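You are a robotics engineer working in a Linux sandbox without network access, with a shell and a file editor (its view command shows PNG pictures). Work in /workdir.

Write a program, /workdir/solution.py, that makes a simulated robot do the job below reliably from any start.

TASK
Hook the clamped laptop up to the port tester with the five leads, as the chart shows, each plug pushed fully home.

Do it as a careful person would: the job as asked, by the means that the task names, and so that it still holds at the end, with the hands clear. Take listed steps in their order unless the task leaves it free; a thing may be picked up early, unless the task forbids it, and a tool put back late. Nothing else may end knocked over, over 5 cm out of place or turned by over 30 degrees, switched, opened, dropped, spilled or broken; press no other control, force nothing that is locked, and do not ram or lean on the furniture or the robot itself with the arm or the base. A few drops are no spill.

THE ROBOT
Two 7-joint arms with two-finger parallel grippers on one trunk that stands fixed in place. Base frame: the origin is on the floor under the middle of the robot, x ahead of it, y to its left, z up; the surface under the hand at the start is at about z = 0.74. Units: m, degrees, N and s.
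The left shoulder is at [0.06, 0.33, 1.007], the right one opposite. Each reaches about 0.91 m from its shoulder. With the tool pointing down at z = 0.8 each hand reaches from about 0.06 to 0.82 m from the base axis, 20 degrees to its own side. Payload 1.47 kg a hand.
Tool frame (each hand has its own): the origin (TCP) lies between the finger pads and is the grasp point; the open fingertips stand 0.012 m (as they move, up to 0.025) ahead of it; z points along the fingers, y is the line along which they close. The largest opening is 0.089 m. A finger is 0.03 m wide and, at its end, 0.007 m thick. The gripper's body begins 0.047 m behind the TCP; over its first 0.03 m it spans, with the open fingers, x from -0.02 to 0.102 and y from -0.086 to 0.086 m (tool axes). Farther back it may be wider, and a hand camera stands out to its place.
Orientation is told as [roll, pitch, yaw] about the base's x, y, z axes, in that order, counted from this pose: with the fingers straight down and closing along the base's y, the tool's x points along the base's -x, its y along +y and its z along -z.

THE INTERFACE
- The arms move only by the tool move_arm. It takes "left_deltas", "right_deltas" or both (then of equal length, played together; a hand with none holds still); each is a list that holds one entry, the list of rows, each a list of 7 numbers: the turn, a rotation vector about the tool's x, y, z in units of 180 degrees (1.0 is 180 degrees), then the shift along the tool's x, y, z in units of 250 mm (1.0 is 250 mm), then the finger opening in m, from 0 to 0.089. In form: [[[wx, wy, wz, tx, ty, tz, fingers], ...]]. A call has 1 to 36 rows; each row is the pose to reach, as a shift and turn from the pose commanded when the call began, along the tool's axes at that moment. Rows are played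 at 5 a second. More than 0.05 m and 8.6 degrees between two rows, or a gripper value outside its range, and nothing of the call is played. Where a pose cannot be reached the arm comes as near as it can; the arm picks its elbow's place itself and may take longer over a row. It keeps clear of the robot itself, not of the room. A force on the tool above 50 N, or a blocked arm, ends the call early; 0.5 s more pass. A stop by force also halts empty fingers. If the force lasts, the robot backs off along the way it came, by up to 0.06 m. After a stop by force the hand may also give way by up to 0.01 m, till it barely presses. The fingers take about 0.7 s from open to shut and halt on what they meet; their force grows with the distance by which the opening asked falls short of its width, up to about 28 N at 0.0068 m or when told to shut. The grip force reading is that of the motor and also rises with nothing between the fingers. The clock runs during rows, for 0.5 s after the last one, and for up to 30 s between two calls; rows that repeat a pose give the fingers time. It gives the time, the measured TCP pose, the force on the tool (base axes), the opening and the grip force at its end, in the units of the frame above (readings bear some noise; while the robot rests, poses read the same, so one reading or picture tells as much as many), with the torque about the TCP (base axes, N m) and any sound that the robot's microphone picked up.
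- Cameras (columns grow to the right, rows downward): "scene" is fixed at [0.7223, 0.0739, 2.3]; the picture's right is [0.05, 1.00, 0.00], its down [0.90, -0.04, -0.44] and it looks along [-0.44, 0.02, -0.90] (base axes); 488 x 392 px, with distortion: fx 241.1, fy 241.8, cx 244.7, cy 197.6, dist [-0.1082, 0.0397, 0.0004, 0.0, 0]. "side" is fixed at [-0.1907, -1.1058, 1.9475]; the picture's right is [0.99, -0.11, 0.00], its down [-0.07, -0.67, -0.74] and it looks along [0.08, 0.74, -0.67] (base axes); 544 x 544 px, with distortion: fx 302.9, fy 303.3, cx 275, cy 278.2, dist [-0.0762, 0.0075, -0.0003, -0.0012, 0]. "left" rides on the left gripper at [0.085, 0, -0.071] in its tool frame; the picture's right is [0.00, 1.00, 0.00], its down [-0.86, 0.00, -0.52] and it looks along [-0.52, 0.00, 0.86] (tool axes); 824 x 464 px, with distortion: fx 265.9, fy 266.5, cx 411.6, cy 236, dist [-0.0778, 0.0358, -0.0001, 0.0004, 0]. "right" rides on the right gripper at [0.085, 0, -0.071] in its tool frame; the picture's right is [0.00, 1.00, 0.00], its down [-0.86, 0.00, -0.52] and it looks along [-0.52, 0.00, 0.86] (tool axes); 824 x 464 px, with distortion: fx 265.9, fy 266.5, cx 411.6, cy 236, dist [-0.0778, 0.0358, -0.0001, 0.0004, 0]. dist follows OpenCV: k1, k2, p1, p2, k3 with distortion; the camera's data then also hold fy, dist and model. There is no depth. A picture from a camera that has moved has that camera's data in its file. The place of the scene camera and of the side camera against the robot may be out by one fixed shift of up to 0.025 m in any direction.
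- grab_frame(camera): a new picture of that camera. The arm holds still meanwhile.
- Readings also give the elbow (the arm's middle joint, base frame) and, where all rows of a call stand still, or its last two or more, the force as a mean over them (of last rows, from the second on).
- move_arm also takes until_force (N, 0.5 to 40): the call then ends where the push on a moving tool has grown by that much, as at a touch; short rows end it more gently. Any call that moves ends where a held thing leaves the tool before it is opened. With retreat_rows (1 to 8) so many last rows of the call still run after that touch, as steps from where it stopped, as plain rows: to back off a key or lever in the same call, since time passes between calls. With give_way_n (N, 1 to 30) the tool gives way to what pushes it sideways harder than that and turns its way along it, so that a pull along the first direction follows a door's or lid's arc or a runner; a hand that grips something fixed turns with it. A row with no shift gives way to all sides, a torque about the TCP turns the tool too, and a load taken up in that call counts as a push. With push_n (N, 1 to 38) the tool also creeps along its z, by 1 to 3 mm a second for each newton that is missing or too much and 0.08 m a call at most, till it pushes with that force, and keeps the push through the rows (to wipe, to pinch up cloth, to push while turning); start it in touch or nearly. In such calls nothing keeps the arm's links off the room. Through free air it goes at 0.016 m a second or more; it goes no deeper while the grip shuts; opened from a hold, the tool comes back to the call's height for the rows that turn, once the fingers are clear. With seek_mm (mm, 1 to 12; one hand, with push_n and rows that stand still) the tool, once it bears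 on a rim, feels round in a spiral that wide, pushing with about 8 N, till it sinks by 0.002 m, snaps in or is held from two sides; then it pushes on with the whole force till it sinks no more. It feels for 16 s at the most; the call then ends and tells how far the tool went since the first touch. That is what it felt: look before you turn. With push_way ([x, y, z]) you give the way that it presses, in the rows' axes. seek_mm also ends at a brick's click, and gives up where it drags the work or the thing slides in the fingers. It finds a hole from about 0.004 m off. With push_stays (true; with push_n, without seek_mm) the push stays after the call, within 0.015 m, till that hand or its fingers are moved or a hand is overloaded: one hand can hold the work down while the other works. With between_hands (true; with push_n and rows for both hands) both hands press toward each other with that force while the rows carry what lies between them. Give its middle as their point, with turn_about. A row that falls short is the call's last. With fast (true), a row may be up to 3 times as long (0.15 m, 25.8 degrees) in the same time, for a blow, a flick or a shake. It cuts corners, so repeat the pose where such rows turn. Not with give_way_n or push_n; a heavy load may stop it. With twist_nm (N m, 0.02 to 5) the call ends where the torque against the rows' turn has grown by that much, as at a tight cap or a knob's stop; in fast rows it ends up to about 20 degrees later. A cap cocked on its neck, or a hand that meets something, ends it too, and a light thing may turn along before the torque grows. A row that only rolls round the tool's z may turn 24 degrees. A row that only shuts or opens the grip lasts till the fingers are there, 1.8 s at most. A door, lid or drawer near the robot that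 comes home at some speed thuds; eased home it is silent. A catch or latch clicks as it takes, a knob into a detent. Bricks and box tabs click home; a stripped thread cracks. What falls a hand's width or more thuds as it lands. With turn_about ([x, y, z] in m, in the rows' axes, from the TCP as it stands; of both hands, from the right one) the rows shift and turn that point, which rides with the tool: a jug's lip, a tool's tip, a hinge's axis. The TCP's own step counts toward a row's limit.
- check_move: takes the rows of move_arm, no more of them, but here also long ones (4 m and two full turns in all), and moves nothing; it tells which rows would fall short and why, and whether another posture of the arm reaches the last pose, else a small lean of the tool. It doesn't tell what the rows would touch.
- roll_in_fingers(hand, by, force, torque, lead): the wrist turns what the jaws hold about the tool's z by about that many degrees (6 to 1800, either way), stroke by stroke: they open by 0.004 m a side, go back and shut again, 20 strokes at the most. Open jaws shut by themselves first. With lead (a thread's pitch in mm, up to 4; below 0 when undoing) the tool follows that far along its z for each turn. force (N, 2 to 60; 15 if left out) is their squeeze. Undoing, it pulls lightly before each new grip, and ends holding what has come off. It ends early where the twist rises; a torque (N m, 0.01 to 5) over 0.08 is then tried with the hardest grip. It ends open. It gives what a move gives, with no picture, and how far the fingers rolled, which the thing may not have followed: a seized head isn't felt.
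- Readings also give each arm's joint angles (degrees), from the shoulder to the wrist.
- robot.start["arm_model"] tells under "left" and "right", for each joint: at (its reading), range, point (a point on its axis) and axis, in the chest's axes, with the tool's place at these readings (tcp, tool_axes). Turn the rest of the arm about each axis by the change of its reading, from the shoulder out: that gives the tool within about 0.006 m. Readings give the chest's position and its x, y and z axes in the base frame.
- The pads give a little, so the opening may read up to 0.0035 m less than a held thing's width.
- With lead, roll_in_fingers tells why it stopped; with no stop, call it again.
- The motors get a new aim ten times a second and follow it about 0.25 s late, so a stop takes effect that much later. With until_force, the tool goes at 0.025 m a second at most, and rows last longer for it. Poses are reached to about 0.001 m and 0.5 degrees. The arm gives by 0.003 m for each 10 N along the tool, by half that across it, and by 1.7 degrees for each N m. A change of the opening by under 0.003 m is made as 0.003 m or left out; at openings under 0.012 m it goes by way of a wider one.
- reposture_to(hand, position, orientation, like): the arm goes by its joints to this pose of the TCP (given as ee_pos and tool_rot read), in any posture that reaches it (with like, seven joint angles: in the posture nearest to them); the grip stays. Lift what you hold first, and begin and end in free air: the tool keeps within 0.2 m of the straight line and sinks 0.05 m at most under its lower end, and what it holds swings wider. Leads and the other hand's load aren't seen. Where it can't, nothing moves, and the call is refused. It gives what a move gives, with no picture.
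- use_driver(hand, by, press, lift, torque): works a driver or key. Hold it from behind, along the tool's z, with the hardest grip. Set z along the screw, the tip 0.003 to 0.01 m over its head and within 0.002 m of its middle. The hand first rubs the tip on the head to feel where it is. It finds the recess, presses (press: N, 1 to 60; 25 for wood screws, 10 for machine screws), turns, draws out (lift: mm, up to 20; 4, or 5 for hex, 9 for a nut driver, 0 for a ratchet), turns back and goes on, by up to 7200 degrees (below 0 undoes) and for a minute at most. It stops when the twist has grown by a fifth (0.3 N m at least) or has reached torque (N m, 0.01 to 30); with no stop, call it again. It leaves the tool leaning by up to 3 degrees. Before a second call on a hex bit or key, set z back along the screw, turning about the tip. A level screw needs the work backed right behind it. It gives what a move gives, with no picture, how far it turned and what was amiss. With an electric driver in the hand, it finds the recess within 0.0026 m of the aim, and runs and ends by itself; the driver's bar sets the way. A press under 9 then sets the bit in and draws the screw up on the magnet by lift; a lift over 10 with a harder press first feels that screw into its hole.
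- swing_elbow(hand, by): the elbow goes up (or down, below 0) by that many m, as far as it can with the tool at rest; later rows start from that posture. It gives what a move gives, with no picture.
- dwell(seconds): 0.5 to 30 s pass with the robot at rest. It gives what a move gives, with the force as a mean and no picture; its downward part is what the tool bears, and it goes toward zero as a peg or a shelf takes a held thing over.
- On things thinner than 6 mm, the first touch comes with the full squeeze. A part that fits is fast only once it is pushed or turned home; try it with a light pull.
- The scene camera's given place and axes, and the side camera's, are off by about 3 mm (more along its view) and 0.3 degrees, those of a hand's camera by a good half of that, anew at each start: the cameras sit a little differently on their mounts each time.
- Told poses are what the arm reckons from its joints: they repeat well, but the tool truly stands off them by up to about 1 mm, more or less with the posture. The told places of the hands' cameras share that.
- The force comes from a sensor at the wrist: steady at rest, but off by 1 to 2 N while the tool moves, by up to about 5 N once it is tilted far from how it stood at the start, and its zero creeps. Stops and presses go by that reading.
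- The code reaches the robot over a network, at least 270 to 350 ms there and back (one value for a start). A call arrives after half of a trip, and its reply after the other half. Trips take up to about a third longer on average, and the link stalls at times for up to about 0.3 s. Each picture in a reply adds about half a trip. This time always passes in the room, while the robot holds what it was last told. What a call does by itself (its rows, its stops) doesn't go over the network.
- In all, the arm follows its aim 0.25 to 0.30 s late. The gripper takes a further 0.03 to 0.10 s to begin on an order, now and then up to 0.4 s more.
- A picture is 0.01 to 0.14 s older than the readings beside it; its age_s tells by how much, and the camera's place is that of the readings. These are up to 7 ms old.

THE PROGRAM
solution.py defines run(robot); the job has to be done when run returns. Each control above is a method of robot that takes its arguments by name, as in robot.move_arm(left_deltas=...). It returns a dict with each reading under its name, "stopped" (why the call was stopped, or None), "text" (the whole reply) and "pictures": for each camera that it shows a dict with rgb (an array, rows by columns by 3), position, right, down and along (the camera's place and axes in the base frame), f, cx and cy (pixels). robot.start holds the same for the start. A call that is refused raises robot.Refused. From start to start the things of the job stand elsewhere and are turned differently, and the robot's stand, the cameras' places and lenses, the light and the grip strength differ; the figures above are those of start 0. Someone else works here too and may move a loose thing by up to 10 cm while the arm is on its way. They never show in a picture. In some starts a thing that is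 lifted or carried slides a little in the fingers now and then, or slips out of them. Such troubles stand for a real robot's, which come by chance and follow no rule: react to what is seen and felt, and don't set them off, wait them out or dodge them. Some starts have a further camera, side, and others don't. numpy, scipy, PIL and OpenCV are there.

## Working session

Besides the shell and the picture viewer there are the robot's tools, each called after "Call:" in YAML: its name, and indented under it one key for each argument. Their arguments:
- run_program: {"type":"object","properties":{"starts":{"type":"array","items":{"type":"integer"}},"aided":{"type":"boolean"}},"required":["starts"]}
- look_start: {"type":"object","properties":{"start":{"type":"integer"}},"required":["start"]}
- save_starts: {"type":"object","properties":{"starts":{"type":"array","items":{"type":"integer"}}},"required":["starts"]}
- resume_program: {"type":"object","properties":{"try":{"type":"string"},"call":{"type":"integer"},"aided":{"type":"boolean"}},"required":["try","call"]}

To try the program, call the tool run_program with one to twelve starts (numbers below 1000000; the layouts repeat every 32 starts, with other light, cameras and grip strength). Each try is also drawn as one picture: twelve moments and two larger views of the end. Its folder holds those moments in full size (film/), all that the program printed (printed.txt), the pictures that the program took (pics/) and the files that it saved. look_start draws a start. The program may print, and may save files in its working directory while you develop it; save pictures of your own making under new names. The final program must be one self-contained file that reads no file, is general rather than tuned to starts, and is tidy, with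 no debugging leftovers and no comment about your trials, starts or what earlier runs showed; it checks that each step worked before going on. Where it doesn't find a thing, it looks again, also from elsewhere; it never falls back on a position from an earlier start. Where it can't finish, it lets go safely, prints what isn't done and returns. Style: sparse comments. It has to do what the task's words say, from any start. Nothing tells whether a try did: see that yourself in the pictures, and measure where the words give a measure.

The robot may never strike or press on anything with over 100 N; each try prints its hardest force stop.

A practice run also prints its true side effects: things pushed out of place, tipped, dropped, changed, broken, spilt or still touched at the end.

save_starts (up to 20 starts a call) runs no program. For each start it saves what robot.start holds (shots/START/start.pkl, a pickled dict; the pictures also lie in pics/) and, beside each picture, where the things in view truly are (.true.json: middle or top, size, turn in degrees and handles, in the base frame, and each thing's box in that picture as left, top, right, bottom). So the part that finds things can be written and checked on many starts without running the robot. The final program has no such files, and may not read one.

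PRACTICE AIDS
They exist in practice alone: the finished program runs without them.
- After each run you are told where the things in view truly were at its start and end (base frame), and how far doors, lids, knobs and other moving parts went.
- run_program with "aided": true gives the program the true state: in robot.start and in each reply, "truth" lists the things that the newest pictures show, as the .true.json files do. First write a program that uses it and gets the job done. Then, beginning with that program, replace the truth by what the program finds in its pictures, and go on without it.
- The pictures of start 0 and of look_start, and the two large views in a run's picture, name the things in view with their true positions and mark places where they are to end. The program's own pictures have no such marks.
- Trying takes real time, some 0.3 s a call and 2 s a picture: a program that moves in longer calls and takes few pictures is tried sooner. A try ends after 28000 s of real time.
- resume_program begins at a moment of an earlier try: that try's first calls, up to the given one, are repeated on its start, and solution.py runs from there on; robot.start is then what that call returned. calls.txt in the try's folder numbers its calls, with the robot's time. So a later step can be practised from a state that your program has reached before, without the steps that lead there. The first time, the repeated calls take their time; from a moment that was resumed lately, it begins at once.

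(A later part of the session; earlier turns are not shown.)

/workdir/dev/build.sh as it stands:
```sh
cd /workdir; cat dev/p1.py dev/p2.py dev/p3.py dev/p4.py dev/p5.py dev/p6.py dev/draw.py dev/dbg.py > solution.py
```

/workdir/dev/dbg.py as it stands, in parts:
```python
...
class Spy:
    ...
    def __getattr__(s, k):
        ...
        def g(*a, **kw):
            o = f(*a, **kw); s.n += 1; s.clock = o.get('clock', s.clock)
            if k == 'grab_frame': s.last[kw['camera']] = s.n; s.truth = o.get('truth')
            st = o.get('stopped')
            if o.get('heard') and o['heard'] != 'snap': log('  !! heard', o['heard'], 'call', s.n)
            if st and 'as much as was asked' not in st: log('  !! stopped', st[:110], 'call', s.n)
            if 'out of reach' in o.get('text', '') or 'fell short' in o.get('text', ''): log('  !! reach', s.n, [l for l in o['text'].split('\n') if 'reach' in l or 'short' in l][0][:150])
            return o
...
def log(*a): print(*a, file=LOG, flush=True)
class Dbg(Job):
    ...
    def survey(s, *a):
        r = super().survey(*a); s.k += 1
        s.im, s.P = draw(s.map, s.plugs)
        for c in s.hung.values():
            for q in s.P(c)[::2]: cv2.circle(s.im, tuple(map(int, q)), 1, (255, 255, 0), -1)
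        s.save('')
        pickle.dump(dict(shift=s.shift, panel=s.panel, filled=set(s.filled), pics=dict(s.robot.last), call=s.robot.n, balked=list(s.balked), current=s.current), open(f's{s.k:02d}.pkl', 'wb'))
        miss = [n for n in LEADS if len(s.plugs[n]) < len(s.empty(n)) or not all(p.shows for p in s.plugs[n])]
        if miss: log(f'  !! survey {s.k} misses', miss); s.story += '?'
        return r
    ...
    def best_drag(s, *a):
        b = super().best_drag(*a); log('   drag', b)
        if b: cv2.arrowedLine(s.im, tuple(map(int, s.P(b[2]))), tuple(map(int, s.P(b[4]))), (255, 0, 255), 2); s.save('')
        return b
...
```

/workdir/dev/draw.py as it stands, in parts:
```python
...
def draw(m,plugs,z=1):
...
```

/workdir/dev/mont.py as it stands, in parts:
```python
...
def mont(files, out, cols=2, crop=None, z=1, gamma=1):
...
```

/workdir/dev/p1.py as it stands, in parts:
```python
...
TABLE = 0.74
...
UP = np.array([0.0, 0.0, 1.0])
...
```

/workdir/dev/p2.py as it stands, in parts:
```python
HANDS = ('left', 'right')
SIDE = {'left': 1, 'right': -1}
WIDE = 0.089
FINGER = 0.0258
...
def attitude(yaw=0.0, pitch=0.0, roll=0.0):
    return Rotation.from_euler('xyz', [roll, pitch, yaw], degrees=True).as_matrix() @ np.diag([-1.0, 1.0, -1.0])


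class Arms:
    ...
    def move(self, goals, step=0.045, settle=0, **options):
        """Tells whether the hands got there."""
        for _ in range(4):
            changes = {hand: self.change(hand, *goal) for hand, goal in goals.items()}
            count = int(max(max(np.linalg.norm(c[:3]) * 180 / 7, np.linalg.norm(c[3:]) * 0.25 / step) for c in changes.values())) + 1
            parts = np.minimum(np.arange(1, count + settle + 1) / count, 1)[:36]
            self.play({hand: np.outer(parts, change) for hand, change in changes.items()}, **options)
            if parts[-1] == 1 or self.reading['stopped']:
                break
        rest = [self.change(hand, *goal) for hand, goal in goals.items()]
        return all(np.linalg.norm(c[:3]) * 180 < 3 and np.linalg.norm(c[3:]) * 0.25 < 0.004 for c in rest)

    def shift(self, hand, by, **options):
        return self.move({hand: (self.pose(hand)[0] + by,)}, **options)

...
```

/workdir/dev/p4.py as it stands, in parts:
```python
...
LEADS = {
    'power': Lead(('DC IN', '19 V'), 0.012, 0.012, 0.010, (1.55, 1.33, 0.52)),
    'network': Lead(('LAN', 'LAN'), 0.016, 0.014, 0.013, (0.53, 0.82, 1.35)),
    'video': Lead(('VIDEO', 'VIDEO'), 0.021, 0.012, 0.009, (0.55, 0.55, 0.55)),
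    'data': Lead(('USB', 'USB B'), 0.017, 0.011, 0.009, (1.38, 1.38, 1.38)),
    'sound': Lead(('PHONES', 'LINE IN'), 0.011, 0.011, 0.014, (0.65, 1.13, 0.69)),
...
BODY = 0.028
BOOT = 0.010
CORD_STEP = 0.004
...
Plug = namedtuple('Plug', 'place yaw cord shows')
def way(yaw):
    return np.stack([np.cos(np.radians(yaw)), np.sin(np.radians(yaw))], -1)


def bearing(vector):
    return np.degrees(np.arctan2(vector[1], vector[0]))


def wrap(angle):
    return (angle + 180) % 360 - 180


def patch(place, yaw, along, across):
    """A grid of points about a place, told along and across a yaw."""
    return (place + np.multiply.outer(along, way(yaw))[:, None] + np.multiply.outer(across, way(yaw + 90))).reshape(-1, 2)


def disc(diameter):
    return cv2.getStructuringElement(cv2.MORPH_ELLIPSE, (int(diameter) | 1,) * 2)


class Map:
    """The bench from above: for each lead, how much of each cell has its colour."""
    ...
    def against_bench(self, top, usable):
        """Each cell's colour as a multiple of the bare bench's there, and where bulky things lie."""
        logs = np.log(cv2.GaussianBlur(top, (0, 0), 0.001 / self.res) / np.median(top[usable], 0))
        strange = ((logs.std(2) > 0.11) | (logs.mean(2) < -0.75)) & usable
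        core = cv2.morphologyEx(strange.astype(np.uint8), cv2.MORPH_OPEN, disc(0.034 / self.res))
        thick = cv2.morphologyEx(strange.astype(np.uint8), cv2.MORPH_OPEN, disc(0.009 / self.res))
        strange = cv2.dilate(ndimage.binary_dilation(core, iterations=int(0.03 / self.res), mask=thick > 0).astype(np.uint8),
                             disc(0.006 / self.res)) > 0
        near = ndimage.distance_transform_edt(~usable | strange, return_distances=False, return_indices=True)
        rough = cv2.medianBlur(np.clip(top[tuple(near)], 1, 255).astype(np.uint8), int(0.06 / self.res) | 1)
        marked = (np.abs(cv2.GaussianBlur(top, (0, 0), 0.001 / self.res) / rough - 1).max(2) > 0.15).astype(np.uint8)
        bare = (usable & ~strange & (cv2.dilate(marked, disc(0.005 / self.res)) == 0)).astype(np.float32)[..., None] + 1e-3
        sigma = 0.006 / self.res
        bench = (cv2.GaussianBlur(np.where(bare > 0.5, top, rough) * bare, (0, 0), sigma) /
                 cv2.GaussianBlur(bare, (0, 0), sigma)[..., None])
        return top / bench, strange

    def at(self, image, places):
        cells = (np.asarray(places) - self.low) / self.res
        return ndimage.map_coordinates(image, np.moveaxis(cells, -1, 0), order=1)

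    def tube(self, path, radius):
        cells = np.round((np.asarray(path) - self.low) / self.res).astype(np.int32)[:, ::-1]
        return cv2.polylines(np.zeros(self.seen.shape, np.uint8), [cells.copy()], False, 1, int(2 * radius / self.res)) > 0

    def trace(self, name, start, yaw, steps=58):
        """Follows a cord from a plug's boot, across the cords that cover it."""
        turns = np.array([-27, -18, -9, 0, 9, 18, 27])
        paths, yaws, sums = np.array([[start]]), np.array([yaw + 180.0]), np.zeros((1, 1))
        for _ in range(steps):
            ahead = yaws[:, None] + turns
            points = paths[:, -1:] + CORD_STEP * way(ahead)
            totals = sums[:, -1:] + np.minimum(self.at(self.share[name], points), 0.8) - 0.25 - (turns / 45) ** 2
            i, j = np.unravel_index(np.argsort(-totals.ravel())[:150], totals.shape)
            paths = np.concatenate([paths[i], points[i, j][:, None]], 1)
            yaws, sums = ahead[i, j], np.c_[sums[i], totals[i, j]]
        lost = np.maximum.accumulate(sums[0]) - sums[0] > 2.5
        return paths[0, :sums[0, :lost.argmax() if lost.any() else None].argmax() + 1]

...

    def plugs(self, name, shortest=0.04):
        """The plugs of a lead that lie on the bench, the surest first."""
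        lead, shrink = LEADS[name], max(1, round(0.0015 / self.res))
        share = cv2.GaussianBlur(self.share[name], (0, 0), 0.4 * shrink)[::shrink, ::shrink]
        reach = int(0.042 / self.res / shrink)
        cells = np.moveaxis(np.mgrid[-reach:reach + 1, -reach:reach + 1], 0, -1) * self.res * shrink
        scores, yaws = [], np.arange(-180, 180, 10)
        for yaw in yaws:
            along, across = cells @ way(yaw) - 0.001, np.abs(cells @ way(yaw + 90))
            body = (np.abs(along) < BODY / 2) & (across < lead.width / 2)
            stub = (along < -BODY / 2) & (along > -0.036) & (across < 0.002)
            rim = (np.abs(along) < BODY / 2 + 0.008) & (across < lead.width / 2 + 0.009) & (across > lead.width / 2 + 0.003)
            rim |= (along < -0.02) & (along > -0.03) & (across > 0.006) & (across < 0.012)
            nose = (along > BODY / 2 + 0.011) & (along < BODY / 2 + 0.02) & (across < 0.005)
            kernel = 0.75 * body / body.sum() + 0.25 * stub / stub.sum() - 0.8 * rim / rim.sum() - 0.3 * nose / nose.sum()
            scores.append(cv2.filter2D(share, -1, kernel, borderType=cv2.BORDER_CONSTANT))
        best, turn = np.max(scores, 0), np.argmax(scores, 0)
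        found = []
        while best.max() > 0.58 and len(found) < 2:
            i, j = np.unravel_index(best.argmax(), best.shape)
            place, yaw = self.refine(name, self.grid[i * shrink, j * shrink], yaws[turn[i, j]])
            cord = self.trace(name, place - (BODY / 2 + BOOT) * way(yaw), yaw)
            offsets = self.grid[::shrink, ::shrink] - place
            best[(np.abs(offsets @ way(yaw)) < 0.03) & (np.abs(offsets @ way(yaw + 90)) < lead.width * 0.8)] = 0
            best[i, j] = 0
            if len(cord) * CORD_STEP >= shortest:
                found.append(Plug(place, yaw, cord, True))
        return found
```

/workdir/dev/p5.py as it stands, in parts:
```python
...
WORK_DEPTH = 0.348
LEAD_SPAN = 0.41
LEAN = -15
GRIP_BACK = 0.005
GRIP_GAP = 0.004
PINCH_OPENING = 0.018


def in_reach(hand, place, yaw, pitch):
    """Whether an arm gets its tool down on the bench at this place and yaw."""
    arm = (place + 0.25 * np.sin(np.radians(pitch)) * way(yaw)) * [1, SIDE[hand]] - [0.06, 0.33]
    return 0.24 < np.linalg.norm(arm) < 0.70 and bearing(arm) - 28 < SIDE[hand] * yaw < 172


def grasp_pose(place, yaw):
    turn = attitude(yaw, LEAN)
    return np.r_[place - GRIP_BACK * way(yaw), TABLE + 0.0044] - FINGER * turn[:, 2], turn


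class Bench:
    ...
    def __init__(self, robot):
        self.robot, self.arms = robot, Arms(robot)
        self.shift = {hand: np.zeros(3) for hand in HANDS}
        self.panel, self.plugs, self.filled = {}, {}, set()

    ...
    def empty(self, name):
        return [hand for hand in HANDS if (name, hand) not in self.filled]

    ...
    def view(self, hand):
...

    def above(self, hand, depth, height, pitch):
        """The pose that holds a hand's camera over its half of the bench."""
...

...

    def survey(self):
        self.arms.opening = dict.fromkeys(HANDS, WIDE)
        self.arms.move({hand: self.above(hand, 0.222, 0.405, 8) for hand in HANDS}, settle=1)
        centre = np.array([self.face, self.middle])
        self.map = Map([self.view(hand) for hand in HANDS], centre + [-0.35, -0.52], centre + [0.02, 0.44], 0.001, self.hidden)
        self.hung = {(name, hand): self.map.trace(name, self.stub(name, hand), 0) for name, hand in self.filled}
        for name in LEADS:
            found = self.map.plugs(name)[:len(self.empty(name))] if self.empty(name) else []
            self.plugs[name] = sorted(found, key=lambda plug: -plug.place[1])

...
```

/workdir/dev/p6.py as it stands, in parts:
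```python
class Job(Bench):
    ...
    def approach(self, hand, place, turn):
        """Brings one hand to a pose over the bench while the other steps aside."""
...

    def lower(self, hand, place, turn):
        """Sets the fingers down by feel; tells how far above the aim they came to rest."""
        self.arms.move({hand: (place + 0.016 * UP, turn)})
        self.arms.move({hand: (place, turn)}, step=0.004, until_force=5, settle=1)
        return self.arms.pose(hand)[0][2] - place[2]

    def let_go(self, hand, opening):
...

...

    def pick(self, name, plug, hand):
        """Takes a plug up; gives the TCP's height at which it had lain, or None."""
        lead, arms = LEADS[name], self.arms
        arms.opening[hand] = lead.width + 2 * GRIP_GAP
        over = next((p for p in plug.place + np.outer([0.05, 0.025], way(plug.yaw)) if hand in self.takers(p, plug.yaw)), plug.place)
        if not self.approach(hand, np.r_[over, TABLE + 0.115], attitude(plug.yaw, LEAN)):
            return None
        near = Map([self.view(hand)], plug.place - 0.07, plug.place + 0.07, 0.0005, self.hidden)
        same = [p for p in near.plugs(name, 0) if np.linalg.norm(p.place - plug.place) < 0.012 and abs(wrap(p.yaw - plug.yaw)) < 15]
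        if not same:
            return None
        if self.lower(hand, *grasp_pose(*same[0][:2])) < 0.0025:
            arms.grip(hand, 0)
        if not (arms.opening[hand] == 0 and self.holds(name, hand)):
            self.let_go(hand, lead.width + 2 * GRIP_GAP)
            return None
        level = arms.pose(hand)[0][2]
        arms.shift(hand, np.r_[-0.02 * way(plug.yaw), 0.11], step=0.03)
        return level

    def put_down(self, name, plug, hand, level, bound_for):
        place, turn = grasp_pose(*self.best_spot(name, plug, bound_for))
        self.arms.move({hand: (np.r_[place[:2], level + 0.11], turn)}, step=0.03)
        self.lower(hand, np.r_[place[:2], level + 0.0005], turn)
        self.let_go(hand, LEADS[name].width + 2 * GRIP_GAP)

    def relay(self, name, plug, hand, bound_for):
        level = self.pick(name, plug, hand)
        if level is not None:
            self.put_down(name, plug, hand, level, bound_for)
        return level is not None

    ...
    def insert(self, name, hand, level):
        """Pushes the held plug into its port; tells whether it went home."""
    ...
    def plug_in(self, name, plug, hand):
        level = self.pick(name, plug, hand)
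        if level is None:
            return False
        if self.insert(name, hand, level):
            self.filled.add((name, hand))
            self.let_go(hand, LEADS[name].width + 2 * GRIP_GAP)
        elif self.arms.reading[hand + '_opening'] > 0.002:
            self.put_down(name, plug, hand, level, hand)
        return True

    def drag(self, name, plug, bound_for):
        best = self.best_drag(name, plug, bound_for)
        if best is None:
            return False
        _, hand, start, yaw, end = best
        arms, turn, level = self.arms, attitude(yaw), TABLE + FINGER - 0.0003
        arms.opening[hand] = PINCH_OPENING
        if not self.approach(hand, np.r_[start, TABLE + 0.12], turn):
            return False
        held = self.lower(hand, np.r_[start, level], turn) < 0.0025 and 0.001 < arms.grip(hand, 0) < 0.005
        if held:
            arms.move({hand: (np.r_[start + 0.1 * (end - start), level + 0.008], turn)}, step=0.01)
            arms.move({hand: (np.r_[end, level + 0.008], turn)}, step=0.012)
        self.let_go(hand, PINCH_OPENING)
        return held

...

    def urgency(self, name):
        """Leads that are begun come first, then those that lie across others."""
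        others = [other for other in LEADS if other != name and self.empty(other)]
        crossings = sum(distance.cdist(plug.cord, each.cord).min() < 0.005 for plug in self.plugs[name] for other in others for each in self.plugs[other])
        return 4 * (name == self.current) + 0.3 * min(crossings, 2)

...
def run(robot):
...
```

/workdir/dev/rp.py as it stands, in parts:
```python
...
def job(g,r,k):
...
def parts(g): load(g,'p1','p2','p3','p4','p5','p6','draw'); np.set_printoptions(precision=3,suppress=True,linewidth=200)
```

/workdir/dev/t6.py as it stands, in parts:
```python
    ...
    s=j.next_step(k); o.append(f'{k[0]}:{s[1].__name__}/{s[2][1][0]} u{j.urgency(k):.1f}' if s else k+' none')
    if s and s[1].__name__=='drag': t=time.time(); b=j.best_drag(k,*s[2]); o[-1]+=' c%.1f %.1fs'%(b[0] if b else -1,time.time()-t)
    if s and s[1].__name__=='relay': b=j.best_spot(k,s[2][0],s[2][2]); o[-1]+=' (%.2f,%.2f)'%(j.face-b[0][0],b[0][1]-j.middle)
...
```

View /workdir/v/b.png

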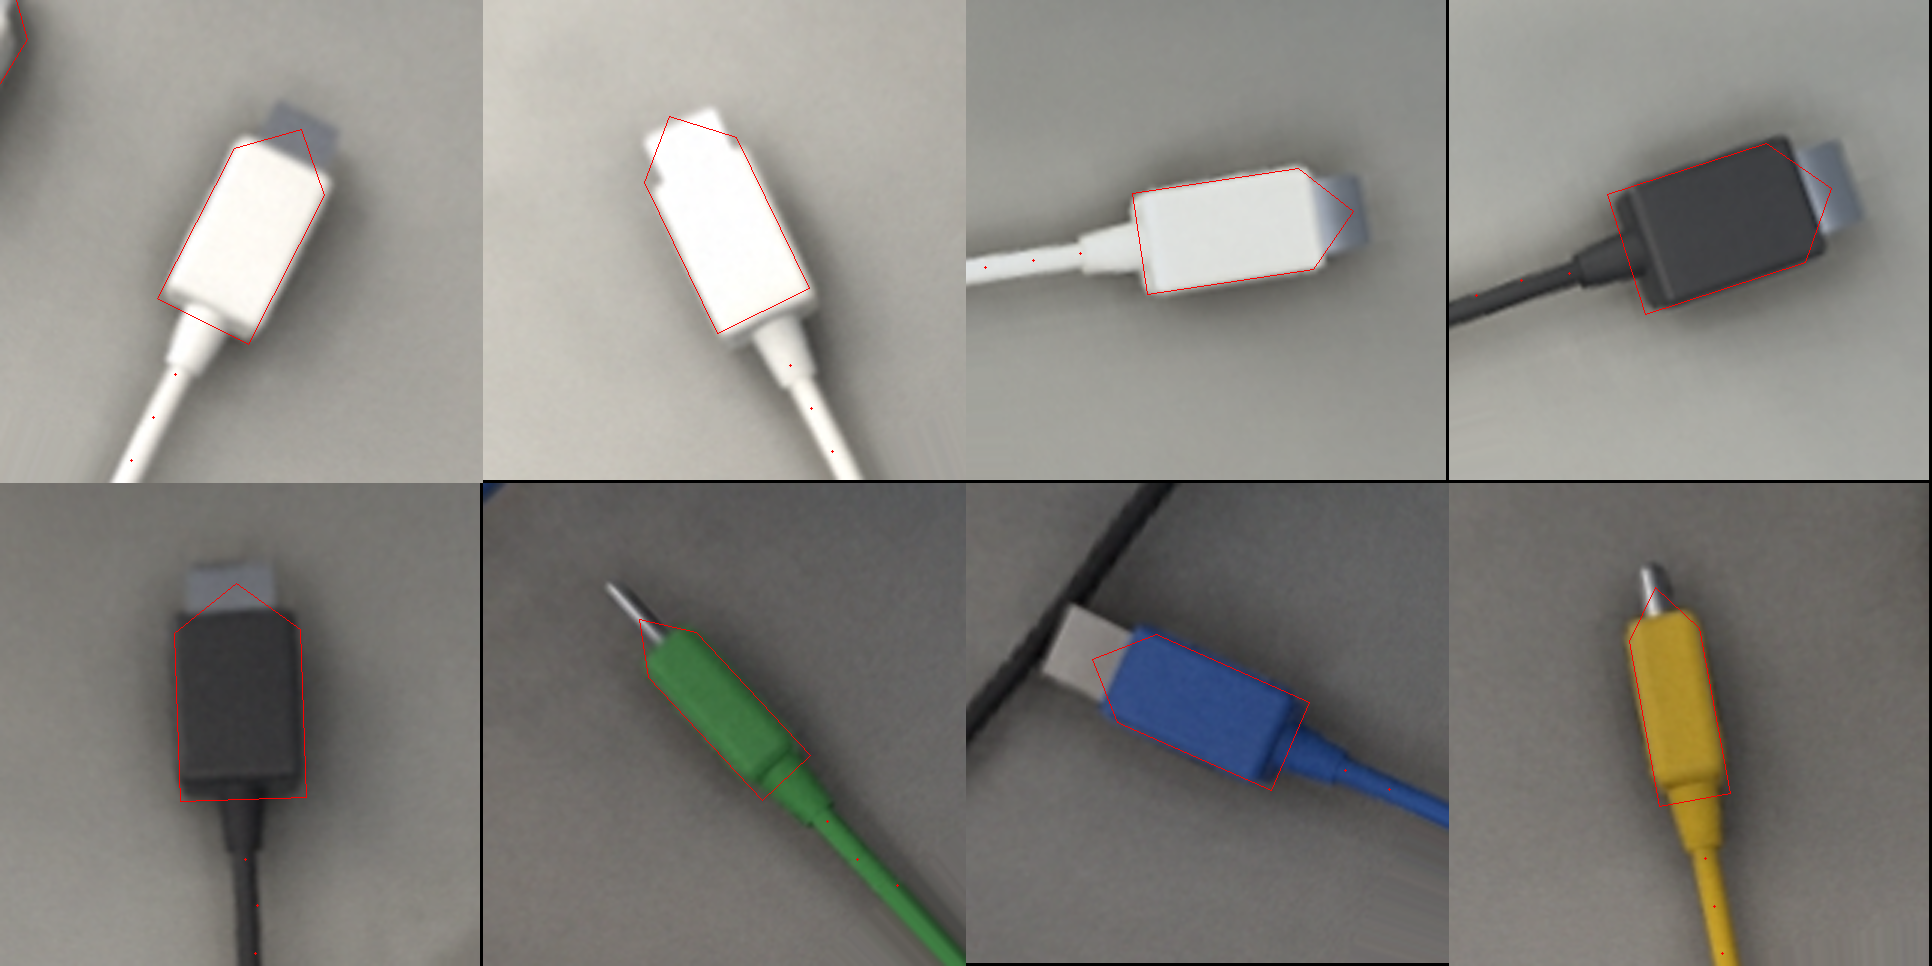

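```bash
cd /workdir && python - <<'E'
s=open('dev/p4.py').read()
s=s.replace("""        return top / bench, strange
""","""        # On a glaring bench, lighter things are clipped: stretch what is left of their lead.
        ratio = top / bench
        return np.where(ratio > 1, 1 + (ratio - 1) * np.clip(0.38 / np.maximum(257 / bench - 1, 0.1), 1, None), ratio), strange
""")
s=s.replace("""            i, j = np.unravel_index(np.argsort(-totals.ravel())[:150], totals.shape)
""","""            order = np.argsort(-totals.ravel())
            states = (np.round(points / 0.0015) @ [1e6, 1e3] + np.round(ahead / 18) % 20).ravel()[order]
            i, j = np.unravel_index(order[np.sort(np.unique(states, return_index=True)[1])[:300]], totals.shape)
""")
s=s.replace("""    def plugs(self, name, shortest=0.04):""","""    def stray_cord(self, name, known):
        \"\"\"The whole run of a lead's cord through its clearest stretch outside the known mask, or None.\"\"\"
        cells = np.moveaxis(np.mgrid[-20:21, -20:21], 0, -1) * self.res
        scores, yaws = [], np.arange(0, 180, 10)
        for yaw in yaws:
            along, across = np.abs(cells @ way(yaw)), np.abs(cells @ way(yaw + 90))
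            core, sides = (along < 0.018) & (across < 0.0015), (along < 0.018) & (np.abs(across - 0.007) < 0.0015)
            scores.append(cv2.filter2D(self.share[name], -1, core / core.sum() - sides / sides.sum()) * ~known)
        k, i, j = np.unravel_index(np.argmax(scores), np.shape(scores))
        if scores[k][i, j] > 0.35:
            back, forth = (self.trace(name, self.grid[i, j], yaws[k] + turn, 120) for turn in (0, 180))
            return np.r_[back[::-1], forth[1:]]

    def plugs(self, name, shortest=0.04):""")
s=s.replace("while best.max() > 0.58 and len(found) < 2:","while best.max() > 0.58 and len(found) < 3:")
open('dev/p4.py','w').write(s)

s=open('dev/p2.py').read()
s=s.replace("* 180 / 7,","* 180 / 8,")
open('dev/p2.py','w').write(s)

s=open('dev/p5.py').read()
s=s.replace("GRIP_BACK = 0.005","GRIP_BACK = 0.006")
s=s.replace("PINCH_OPENING = 0.018\n","PINCH_OPENING = 0.018\nELBOW_OUT = [-40, 35, 80, 85, -28, 96, -140]\n")
old=s[s.index("    def survey(self):"):]
new='''    def seated(self, name, hand):
        """Whether the map shows a lead's cord coming out of its port."""
        stub = patch(self.stub(name, hand), 0, np.linspace(-0.01, 0.006, 5), np.linspace(-0.004, 0.004, 5))
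        return self.map.at(self.map.share[name], stub).reshape(5, 5).max(1).mean() > 0.3

    def step_back(self):
        """Both hands high over the bench, with the elbows swung out, where the wrists can turn farthest."""
        self.arms.opening = dict.fromkeys(HANDS, WIDE)
        poses = {hand: self.above(hand, 0.222, 0.405, 8) for hand in HANDS}
        self.arms.move(poses, settle=1)
        for hand, (place, _) in poses.items():
            if np.abs(np.subtract(self.arms.reading[hand + '_joint angles'], ELBOW_OUT))[:3].max() > 35:
                self.arms.reposture(hand, place, [0, 8, 0], ELBOW_OUT)

    def survey(self):
        self.step_back()
        centre = np.array([self.face, self.middle])
        self.map = Map([self.view(hand) for hand in HANDS], centre + [-0.35, -0.52], centre + [0.02, 0.44], 0.001, self.hidden)
        self.filled = {port for port in self.filled if self.seated(*port)}
        self.hung = {(name, hand): self.map.trace(name, self.stub(name, hand), 0) for name, hand in self.filled}
        for name in LEADS:
            found = [plug for plug in (self.map.plugs(name) if self.empty(name) else []) if self.is_loose(name, plug.place, 0.03)]
            self.plugs[name] = found[:len(self.empty(name))]
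        for name in LEADS:
            for _ in self.empty(name)[len(self.plugs[name]):]:
                self.plugs[name] += self.covered_plug(name)
            self.plugs[name].sort(key=lambda plug: -plug.place[1])

    def is_loose(self, name, place, margin):
        return all(np.linalg.norm(place - self.stub(*port)) > margin for port in self.filled if port[0] == name)

    def covered_plug(self, name):
        """Where a plug that doesn't show must lie, going by its cord."""
        known = cv2.dilate(self.map.clutter.astype(np.uint8), disc(0.03 / self.map.res)) > 0
        for cord in [*self.hung.values(), *(np.r_[[plug.place], plug.cord] for plugs in self.plugs.values() for plug in plugs)]:
            known |= self.map.tube(cord, 0.012)
        cord = self.map.stray_cord(name, known)
        runs = [run for run in ((cord, cord[::-1]) if cord is not None and len(cord) > 22 else ())
                if self.is_loose(name, run[0], 0.05) and all(np.linalg.norm(run[3] - plug.place) > 0.025 for plug in self.plugs[name])]
        return [Plug(run[3], bearing(run[0] - run[6]), run[9:68], False) for run in sorted(runs, key=lambda run: -run[0, 0])[:1]]

    def room(self, name, plug):
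        """Each cell's distance from all that the fingers must miss when they go for this plug or its cord."""
        depth = self.face - self.map.grid[..., 0]
        own = self.map.tube(plug.cord, 0.009) | self.map.tube(plug.place + np.outer([-0.02, 0.022], way(plug.yaw)), LEADS[name].width / 2 + 0.009)
        taken = self.map.clutter | ~self.map.seen | (depth < 0.006)
        for other, lead in LEADS.items():
            # Shadows and metal pass for black and white, so those leads count only where they were traced.
            lying = (self.map.share[other] > 0.4) & (np.std(lead.tint) > 0)
            for each in self.plugs[other]:
                if each is not plug:
                    lying |= self.map.tube(each.cord, 0.002)
                    taken |= self.map.tube(each.place + np.outer([-0.017, 0.014], way(each.yaw)), lead.width / 2)
            for port, cord in self.hung.items():
                if port[0] == other:
                    lying |= self.map.tube(cord, 0.002)
                    taken |= self.map.tube(cord[:17] - [0.005, 0], 0.016) | self.map.tube(self.port(*port) - [[0, 0], [0.045, 0]], 0.035)
            taken |= lying & ~(own & (other == name))
        return cv2.distanceTransform(1 - taken.astype(np.uint8), cv2.DIST_L2, 3) * self.map.res

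    def can_work(self, hand, place, yaw, pitch=LEAN):
        """Whether a hand gets down here, with its body short of the devices and of the bottles beside the tester."""
        x, y = patch(place, yaw, np.array([0.02, -0.102]) + 0.0013 * pitch, [-0.075, 0, 0.075]).T
        return in_reach(hand, place, wrap(yaw), pitch) and bool(np.all(self.face - x > np.where(y < self.middle - 0.34, 0.045, 0)))

    def grips(self, place, yaw):
        """The hands that can take a plug, each with the turn of its tool against the plug; the handiest first."""
        return [(hand, flip) for flip in (0, 180) for hand in sorted(HANDS, key=lambda h: -SIDE[h] * place[1])
                if self.can_work(hand, place, yaw + flip)]

    def grasp_room(self, name, place, yaw, room, ahead=0.012):
        reach = LEADS[name].width / 2 + GRIP_GAP + 0.007
        return self.map.at(room, patch(place, yaw, np.linspace(-0.021, ahead, 11), np.linspace(-reach, reach, 11))).min()

    def slack(self, name, place, length):
        """Whether so much cord reaches from a lead's plugged-in end to this place."""
        return all(np.linalg.norm(place - self.port(*port) + [0.038, 0]) < length for port in self.filled if port[0] == name)

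    def stays_on(self, name, plug, end, length):
        """Whether the plug's partner keeps away from the front edge when so much of its cord is pulled to a place."""
        for other in self.plugs[name]:
            gap = other.place - end
            if other is not plug and np.linalg.norm(gap) > length + 0.01 and self.face - (end + length * way(bearing(gap)))[0] > SAFE_DEPTH:
                return False
        return True

    def best_drag(self, name, plug, bound_for):
        """Where to pinch a plug's cord and where to pull it, so that the plug comes to lie in the open."""
        room, options = self.room(name, plug), []
        reach = PINCH_OPENING / 2 + 0.007
        for i in range(5, min(len(plug.cord) - 2, 48), 3):
            start, yaw = plug.cord[i], bearing(plug.cord[i - 2] - plug.cord[i + 2])
            free = self.map.at(room, patch(start, yaw, np.linspace(-0.015, 0.015, 9), np.linspace(-reach, reach, 9))).min()
            pinch = 8 * max(0, 1 - free / 0.004) + 3 * sum(np.linalg.norm(start - place) < 0.02 for place in self.missed)
            grips = [(hand, flip) for flip in (0, 180) for hand in sorted(HANDS, key=lambda h: -SIDE[h] * start[1])
                     if self.can_work(hand, start, yaw + flip, 0)]
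            grips.sort(key=lambda grip: abs(wrap(yaw + grip[1])) > 90)
            length = BODY / 2 + BOOT + i * CORD_STEP
            for swing in range(-48, 49, 12) if grips else ():
                for pull in np.arange(0.03, 0.25, 0.015):
                    end = start + pull * way(bearing(start - plug.place) + swing)
                    facing = bearing(plug.place - end)
                    place = end + length * way(facing)
                    if not (end[0] > 0.24 and self.face - place[0] < SAFE_DEPTH and self.slack(name, end, LEAD_SPAN - i * CORD_STEP)
                            and self.stays_on(name, plug, end, LEAD_SPAN - length)):
                        continue
                    grip = next(((hand, flip) for hand, flip in grips if self.can_work(hand, end, facing + flip, 0)), None)
                    if grip:
                        track = np.linspace(start, end, 30)
                        sweeps = self.map.at(room, track[self.face - track[:, 0] < WORK_DEPTH - 0.012]).min(initial=1) < 0.008
                        lands, takers = self.grasp_room(name, place, facing, room), self.grips(place, facing)
                        cost = (pinch + 4 * sweeps + 3 * max(0, 1 - lands / 0.01) + max(0, 1 - lands / 0.04) + 3 * (not takers) +
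                                ((bound_for, 0) not in takers) + 0.01 * abs(swing) + 2 * pull + 0.5 * (abs(wrap(yaw + grip[1])) > 90))
                        options.append((cost, grip[0], (start, yaw + grip[1]), (end, facing + grip[1])))
        return min(options, key=lambda option: option[0], default=None)

    def best_spot(self, name, plug, hand, flip, bound_for):
        """An open place in the middle, and a yaw, for a held plug to be taken up from again."""
        room, options = self.room(name, plug), []
        partners = [other.place for other in self.plugs[name] if other is not plug]
        for yaw in SIDE[bound_for] * np.array([35, 15, -15]):
            for depth in np.arange(0.15, 0.275, 0.01):
                for side in np.arange(-0.2, 0.2, 0.01):
                    place = np.array([self.face - depth, self.middle + side])
                    if self.can_work(hand, place, yaw + flip) and self.slack(name, place, LEAD_SPAN - 0.05):
                        stretch = max([np.linalg.norm(place - other) - 0.34 for other in partners] + [0])
                        takes = all(self.can_work(bound_for, place, yaw + turn * SIDE[bound_for]) for turn in (0, 40))
                        cost = (3 * max(0, 1 - self.grasp_room(name, place, yaw, room, 0.027) / 0.015) + 5 * (not takes) + 20 * stretch +
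                                4 * abs(side) + 4 * abs(depth - 0.23) - 0.01 * SIDE[bound_for] * yaw)
                        options.append((cost, place, yaw + flip))
        return min(options, key=lambda option: option[0], default=(0, plug.place, plug.yaw + flip))[1:]
'''
s=s.replace(old,new)
s=s.replace("LEAD_SPAN = 0.41\n","SAFE_DEPTH = 0.24\nLEAD_SPAN = 0.41\n")
s=s.replace("self.panel, self.plugs, self.filled = {}, {}, set()","self.panel, self.plugs, self.filled, self.missed = {}, {}, set(), []")
open('dev/p5.py','w').write(s)

s=open('dev/p2.py').read()
s=s.replace("    def shift(self","""    def reposture(self, hand, place, angles, like):
        try:
            self.reading = self.robot.reposture_to(hand=hand, position=[*map(float, place)], orientation=angles, like=like)
        except self.robot.Refused:
            pass

    def shift(self""")
open('dev/p2.py','w').write(s)

s=open('dev/p6.py').read()
s=s.replace("place + 0.016 * UP","place + 0.02 * UP")
s=s.replace("""    def pick(self, name, plug, hand):""","""    def pick(self, name, plug, hand, flip=0):""")
s=s.replace("""        over = next((p for p in plug.place + np.outer([0.05, 0.025], way(plug.yaw)) if hand in self.takers(p, plug.yaw)), plug.place)
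        if not self.approach(hand, np.r_[over, TABLE + 0.115], attitude(plug.yaw, LEAN)):""","""        yaw = plug.yaw + flip
        over = next((p for p in plug.place + np.outer([0.05, 0.025], way(yaw)) if self.can_work(hand, p, yaw)), plug.place)
        if not self.approach(hand, np.r_[over, TABLE + 0.115], attitude(yaw, LEAN)):""")
s=s.replace("*grasp_pose(*same[0][:2])","*grasp_pose(same[0].place, same[0].yaw + flip)")
s=s.replace("""    def put_down(self, name, plug, hand, level, bound_for):
        place, turn = grasp_pose(*self.best_spot(name, plug, bound_for))""","""    def put_down(self, name, plug, hand, flip, level, bound_for):
        place, turn = grasp_pose(*self.best_spot(name, plug, hand, flip, bound_for))""")
s=s.replace("""    def relay(self, name, plug, hand, bound_for):
        level = self.pick(name, plug, hand)
        if level is not None:
            self.put_down(name, plug, hand, level, bound_for)""","""    def relay(self, name, plug, hand, flip, bound_for):
        level = self.pick(name, plug, hand, flip)
        if level is not None:
            self.put_down(name, plug, hand, flip, level, bound_for)""")
s=s.replace("self.put_down(name, plug, hand, level, hand)","self.put_down(name, plug, hand, 0, level, hand)")
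old=s[s.index("        _, hand, start, yaw, end = best"):s.index("    def urgency(")]
new='''        _, hand, (start, yaw), (end, facing) = best
        arms, turn, level = self.arms, attitude(yaw), TABLE + FINGER - 0.0003
        arms.opening[hand] = PINCH_OPENING
        held = False
        if self.approach(hand, np.r_[start, TABLE + 0.12], turn):
            held = self.lower(hand, np.r_[start, level], turn) < 0.0025 and 0.001 < arms.grip(hand, 0) < 0.005
            if held:
                arms.move({hand: (np.r_[start + 0.1 * (end - start), level + 0.008], turn)}, step=0.01)
                arms.move({hand: (np.r_[end, level + 0.008], attitude(facing))}, step=0.012)
            self.let_go(hand, PINCH_OPENING)
        if not held:
            self.missed.append(start)
        return held

    def next_step(self, name):
        """The cost of what a lead needs next, that step, and its plug and hands."""
        pairs = list(zip(self.empty(name), self.plugs[name]))
        grips = {}
        for hand, plug in pairs:
            balks = sum(other == name and np.linalg.norm(place - plug.place) < 0.015 for other, place in self.balked)
            free = plug.shows and not balks and self.grasp_room(name, plug.place, plug.yaw, self.room(name, plug)) > 0.0015
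            grips[hand] = self.grips(plug.place, plug.yaw) if free else []
            if not grips[hand]:
                return 2 + 2 * max(0, balks - 1) + (not plug.shows), self.drag, (plug, hand)
        if len(pairs) < len(self.empty(name)):
            return None
        direct = []
        for hand, plug in pairs:
            port = self.port(name, hand)
            # A plug may neither cross its partner's cord nor tow the partner along.
            if (hand, 0) in grips[hand] and all(SIDE[hand] * (port[1] - other.place[1]) > 0.07 and np.linalg.norm(port - other.place) < LEAD_SPAN
                                                for _, other in pairs if other is not plug):
                direct.append((np.linalg.norm(port - plug.place), plug, hand))
        if direct:
            return 0, self.plug_in, min(direct, key=lambda option: option[0])[1:]
        hand, plug = max(pairs, key=lambda pair: SIDE[pair[0]] * (self.middle - pair[1].place[1]))
        return 1.5, self.relay, (plug, *grips[hand][0], hand)

'''
s=s.replace(old,new)
s=s.replace("return 4 * (name == self.current) + 0.3 * min(crossings, 2)","return 4 * (name == self.current) + 4 * (len(self.empty(name)) == 1) + 0.3 * min(crossings, 2)")
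open('dev/p6.py','w').write(s)

s=open('dev/dbg.py').read()
s=s.replace("b = super().best_drag(*a); log('   drag', b)","b = super().best_drag(*a); log('   drag', b and '%.1f %s %s %.0f > %s %.0f' % (b[0], b[1], *b[2], *b[3]))")
s=s.replace("s.P(b[2])","s.P(b[2][0])").replace("s.P(b[4])","s.P(b[3][0])")
s=s.replace("        r = super().survey(*a); s.k += 1\n","        was = set(s.filled); r = super().survey(*a); s.k += 1\n        if was - s.filled: log('  !! unseated', was - s.filled); s.story += ' (unseated)'\n")
s=s.replace("dict(shift=s.shift,","dict(missed=list(s.missed), shift=s.shift,").replace("filled=set(s.filled)","filled=was")
s=s.replace("            if st and","            if k == 'reposture_to': log('  reposture', kw['hand'])\n            if st and")
open('dev/dbg.py','w').write(s)
E
cat > dev/t10.py <<'E'
import sys; sys.path.insert(0,'dev')
from rp import *
parts(globals())
ims=[]
for a in sys.argv[1:]:
    r,k=a.split(':'); j=job(globals(),r,int(k)); was=set(j.filled); t=time.time(); j.survey(); t1=time.time()
    im,P=draw(j.map,j.plugs)
    for c in j.hung.values():
        for q in P(c)[::2]: cv2.circle(im,tuple(map(int,q)),1,(255,255,0),-1)
    o=[]
    for n in LEADS:
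        s=j.empty(n) and j.next_step(n)
        if not s: continue
        o.append(f'{n[0]}:{s[1].__name__}/{s[2][1][0]}'+''.join('?' for p in j.plugs[n] if not p.shows))
        if s[1].__name__=='drag':
            b=j.best_drag(n,*s[2]); o[-1]+=' c%.1f'%(b[0] if b else -1)
            if b: cv2.arrowedLine(im,tuple(map(int,P(b[2][0]))),tuple(map(int,P(b[3][0]))),(255,0,255),2)
        if s[1].__name__=='relay':
            b=j.best_spot(n,*s[2]); o[-1]+=' flip%d'%s[2][2]; cv2.arrowedLine(im,tuple(map(int,P(b[0]))),tuple(map(int,P(b[0]+0.03*way(b[1])))),(0,255,255),2)
    print(a,'lost',was-j.filled,o,'%.1f %.1f'%(t1-t,time.time()-t1)); cv2.putText(im,a,(5,45),0,0.7,(0,255,255),2); ims.append(im)
mont.mont(ims,'v/a.png',3 if len(ims)>4 else 2,z=0.7 if len(ims)>4 else 1)
E
python dev/t10.py 015_start8:{1,3,6,11,16,22} 015_start3:{6,16,18}
```

```text
015_start8:1 lost set() ['p:plug_in/r', 'n:drag/r c0.5', 'v:plug_in/l', 'd:drag/r? c-1.0', 's:plug_in/r'] 1.8 0.3
015_start8:3 lost set() ['n:drag/l? c13.1', 'v:drag/r c0.2', 'd:relay/l flip0', 's:relay/r flip0'] 1.5 1.4
015_start8:6 lost set() ['n:drag/l c4.9', 'v:drag/r c0.2', 'd:relay/l flip0', 's:relay/r flip180'] 1.2 1.3
015_start8:11 lost set() ['n:drag/r c2.5', 'v:drag/r c0.2', 'd:relay/l flip0', 's:drag/l? c3.3'] 1.4 1.0
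015_start8:16 lost set() ['n:drag/l c1.6', 'v:drag/r c0.5', 'd:relay/l flip0', 's:drag/l? c3.4'] 1.4 1.0
015_start8:22 lost {('sound', 'right')} ['n:drag/l c14.2', 'd:relay/l flip0', 's:drag/l? c10.7'] 1.3 0.7
015_start3:6 lost set() ['v:drag/l c0.3', 'd:drag/l c0.6', 's:drag/l c0.3'] 1.0 1.1
015_start3:16 lost set() ['v:drag/l c0.3', 'd:drag/l c0.6', 's:drag/l c0.1'] 1.0 0.7
015_start3:18 lost set() ['v:drag/l c0.3', 'd:drag/l c0.6'] 0.8 0.3
```

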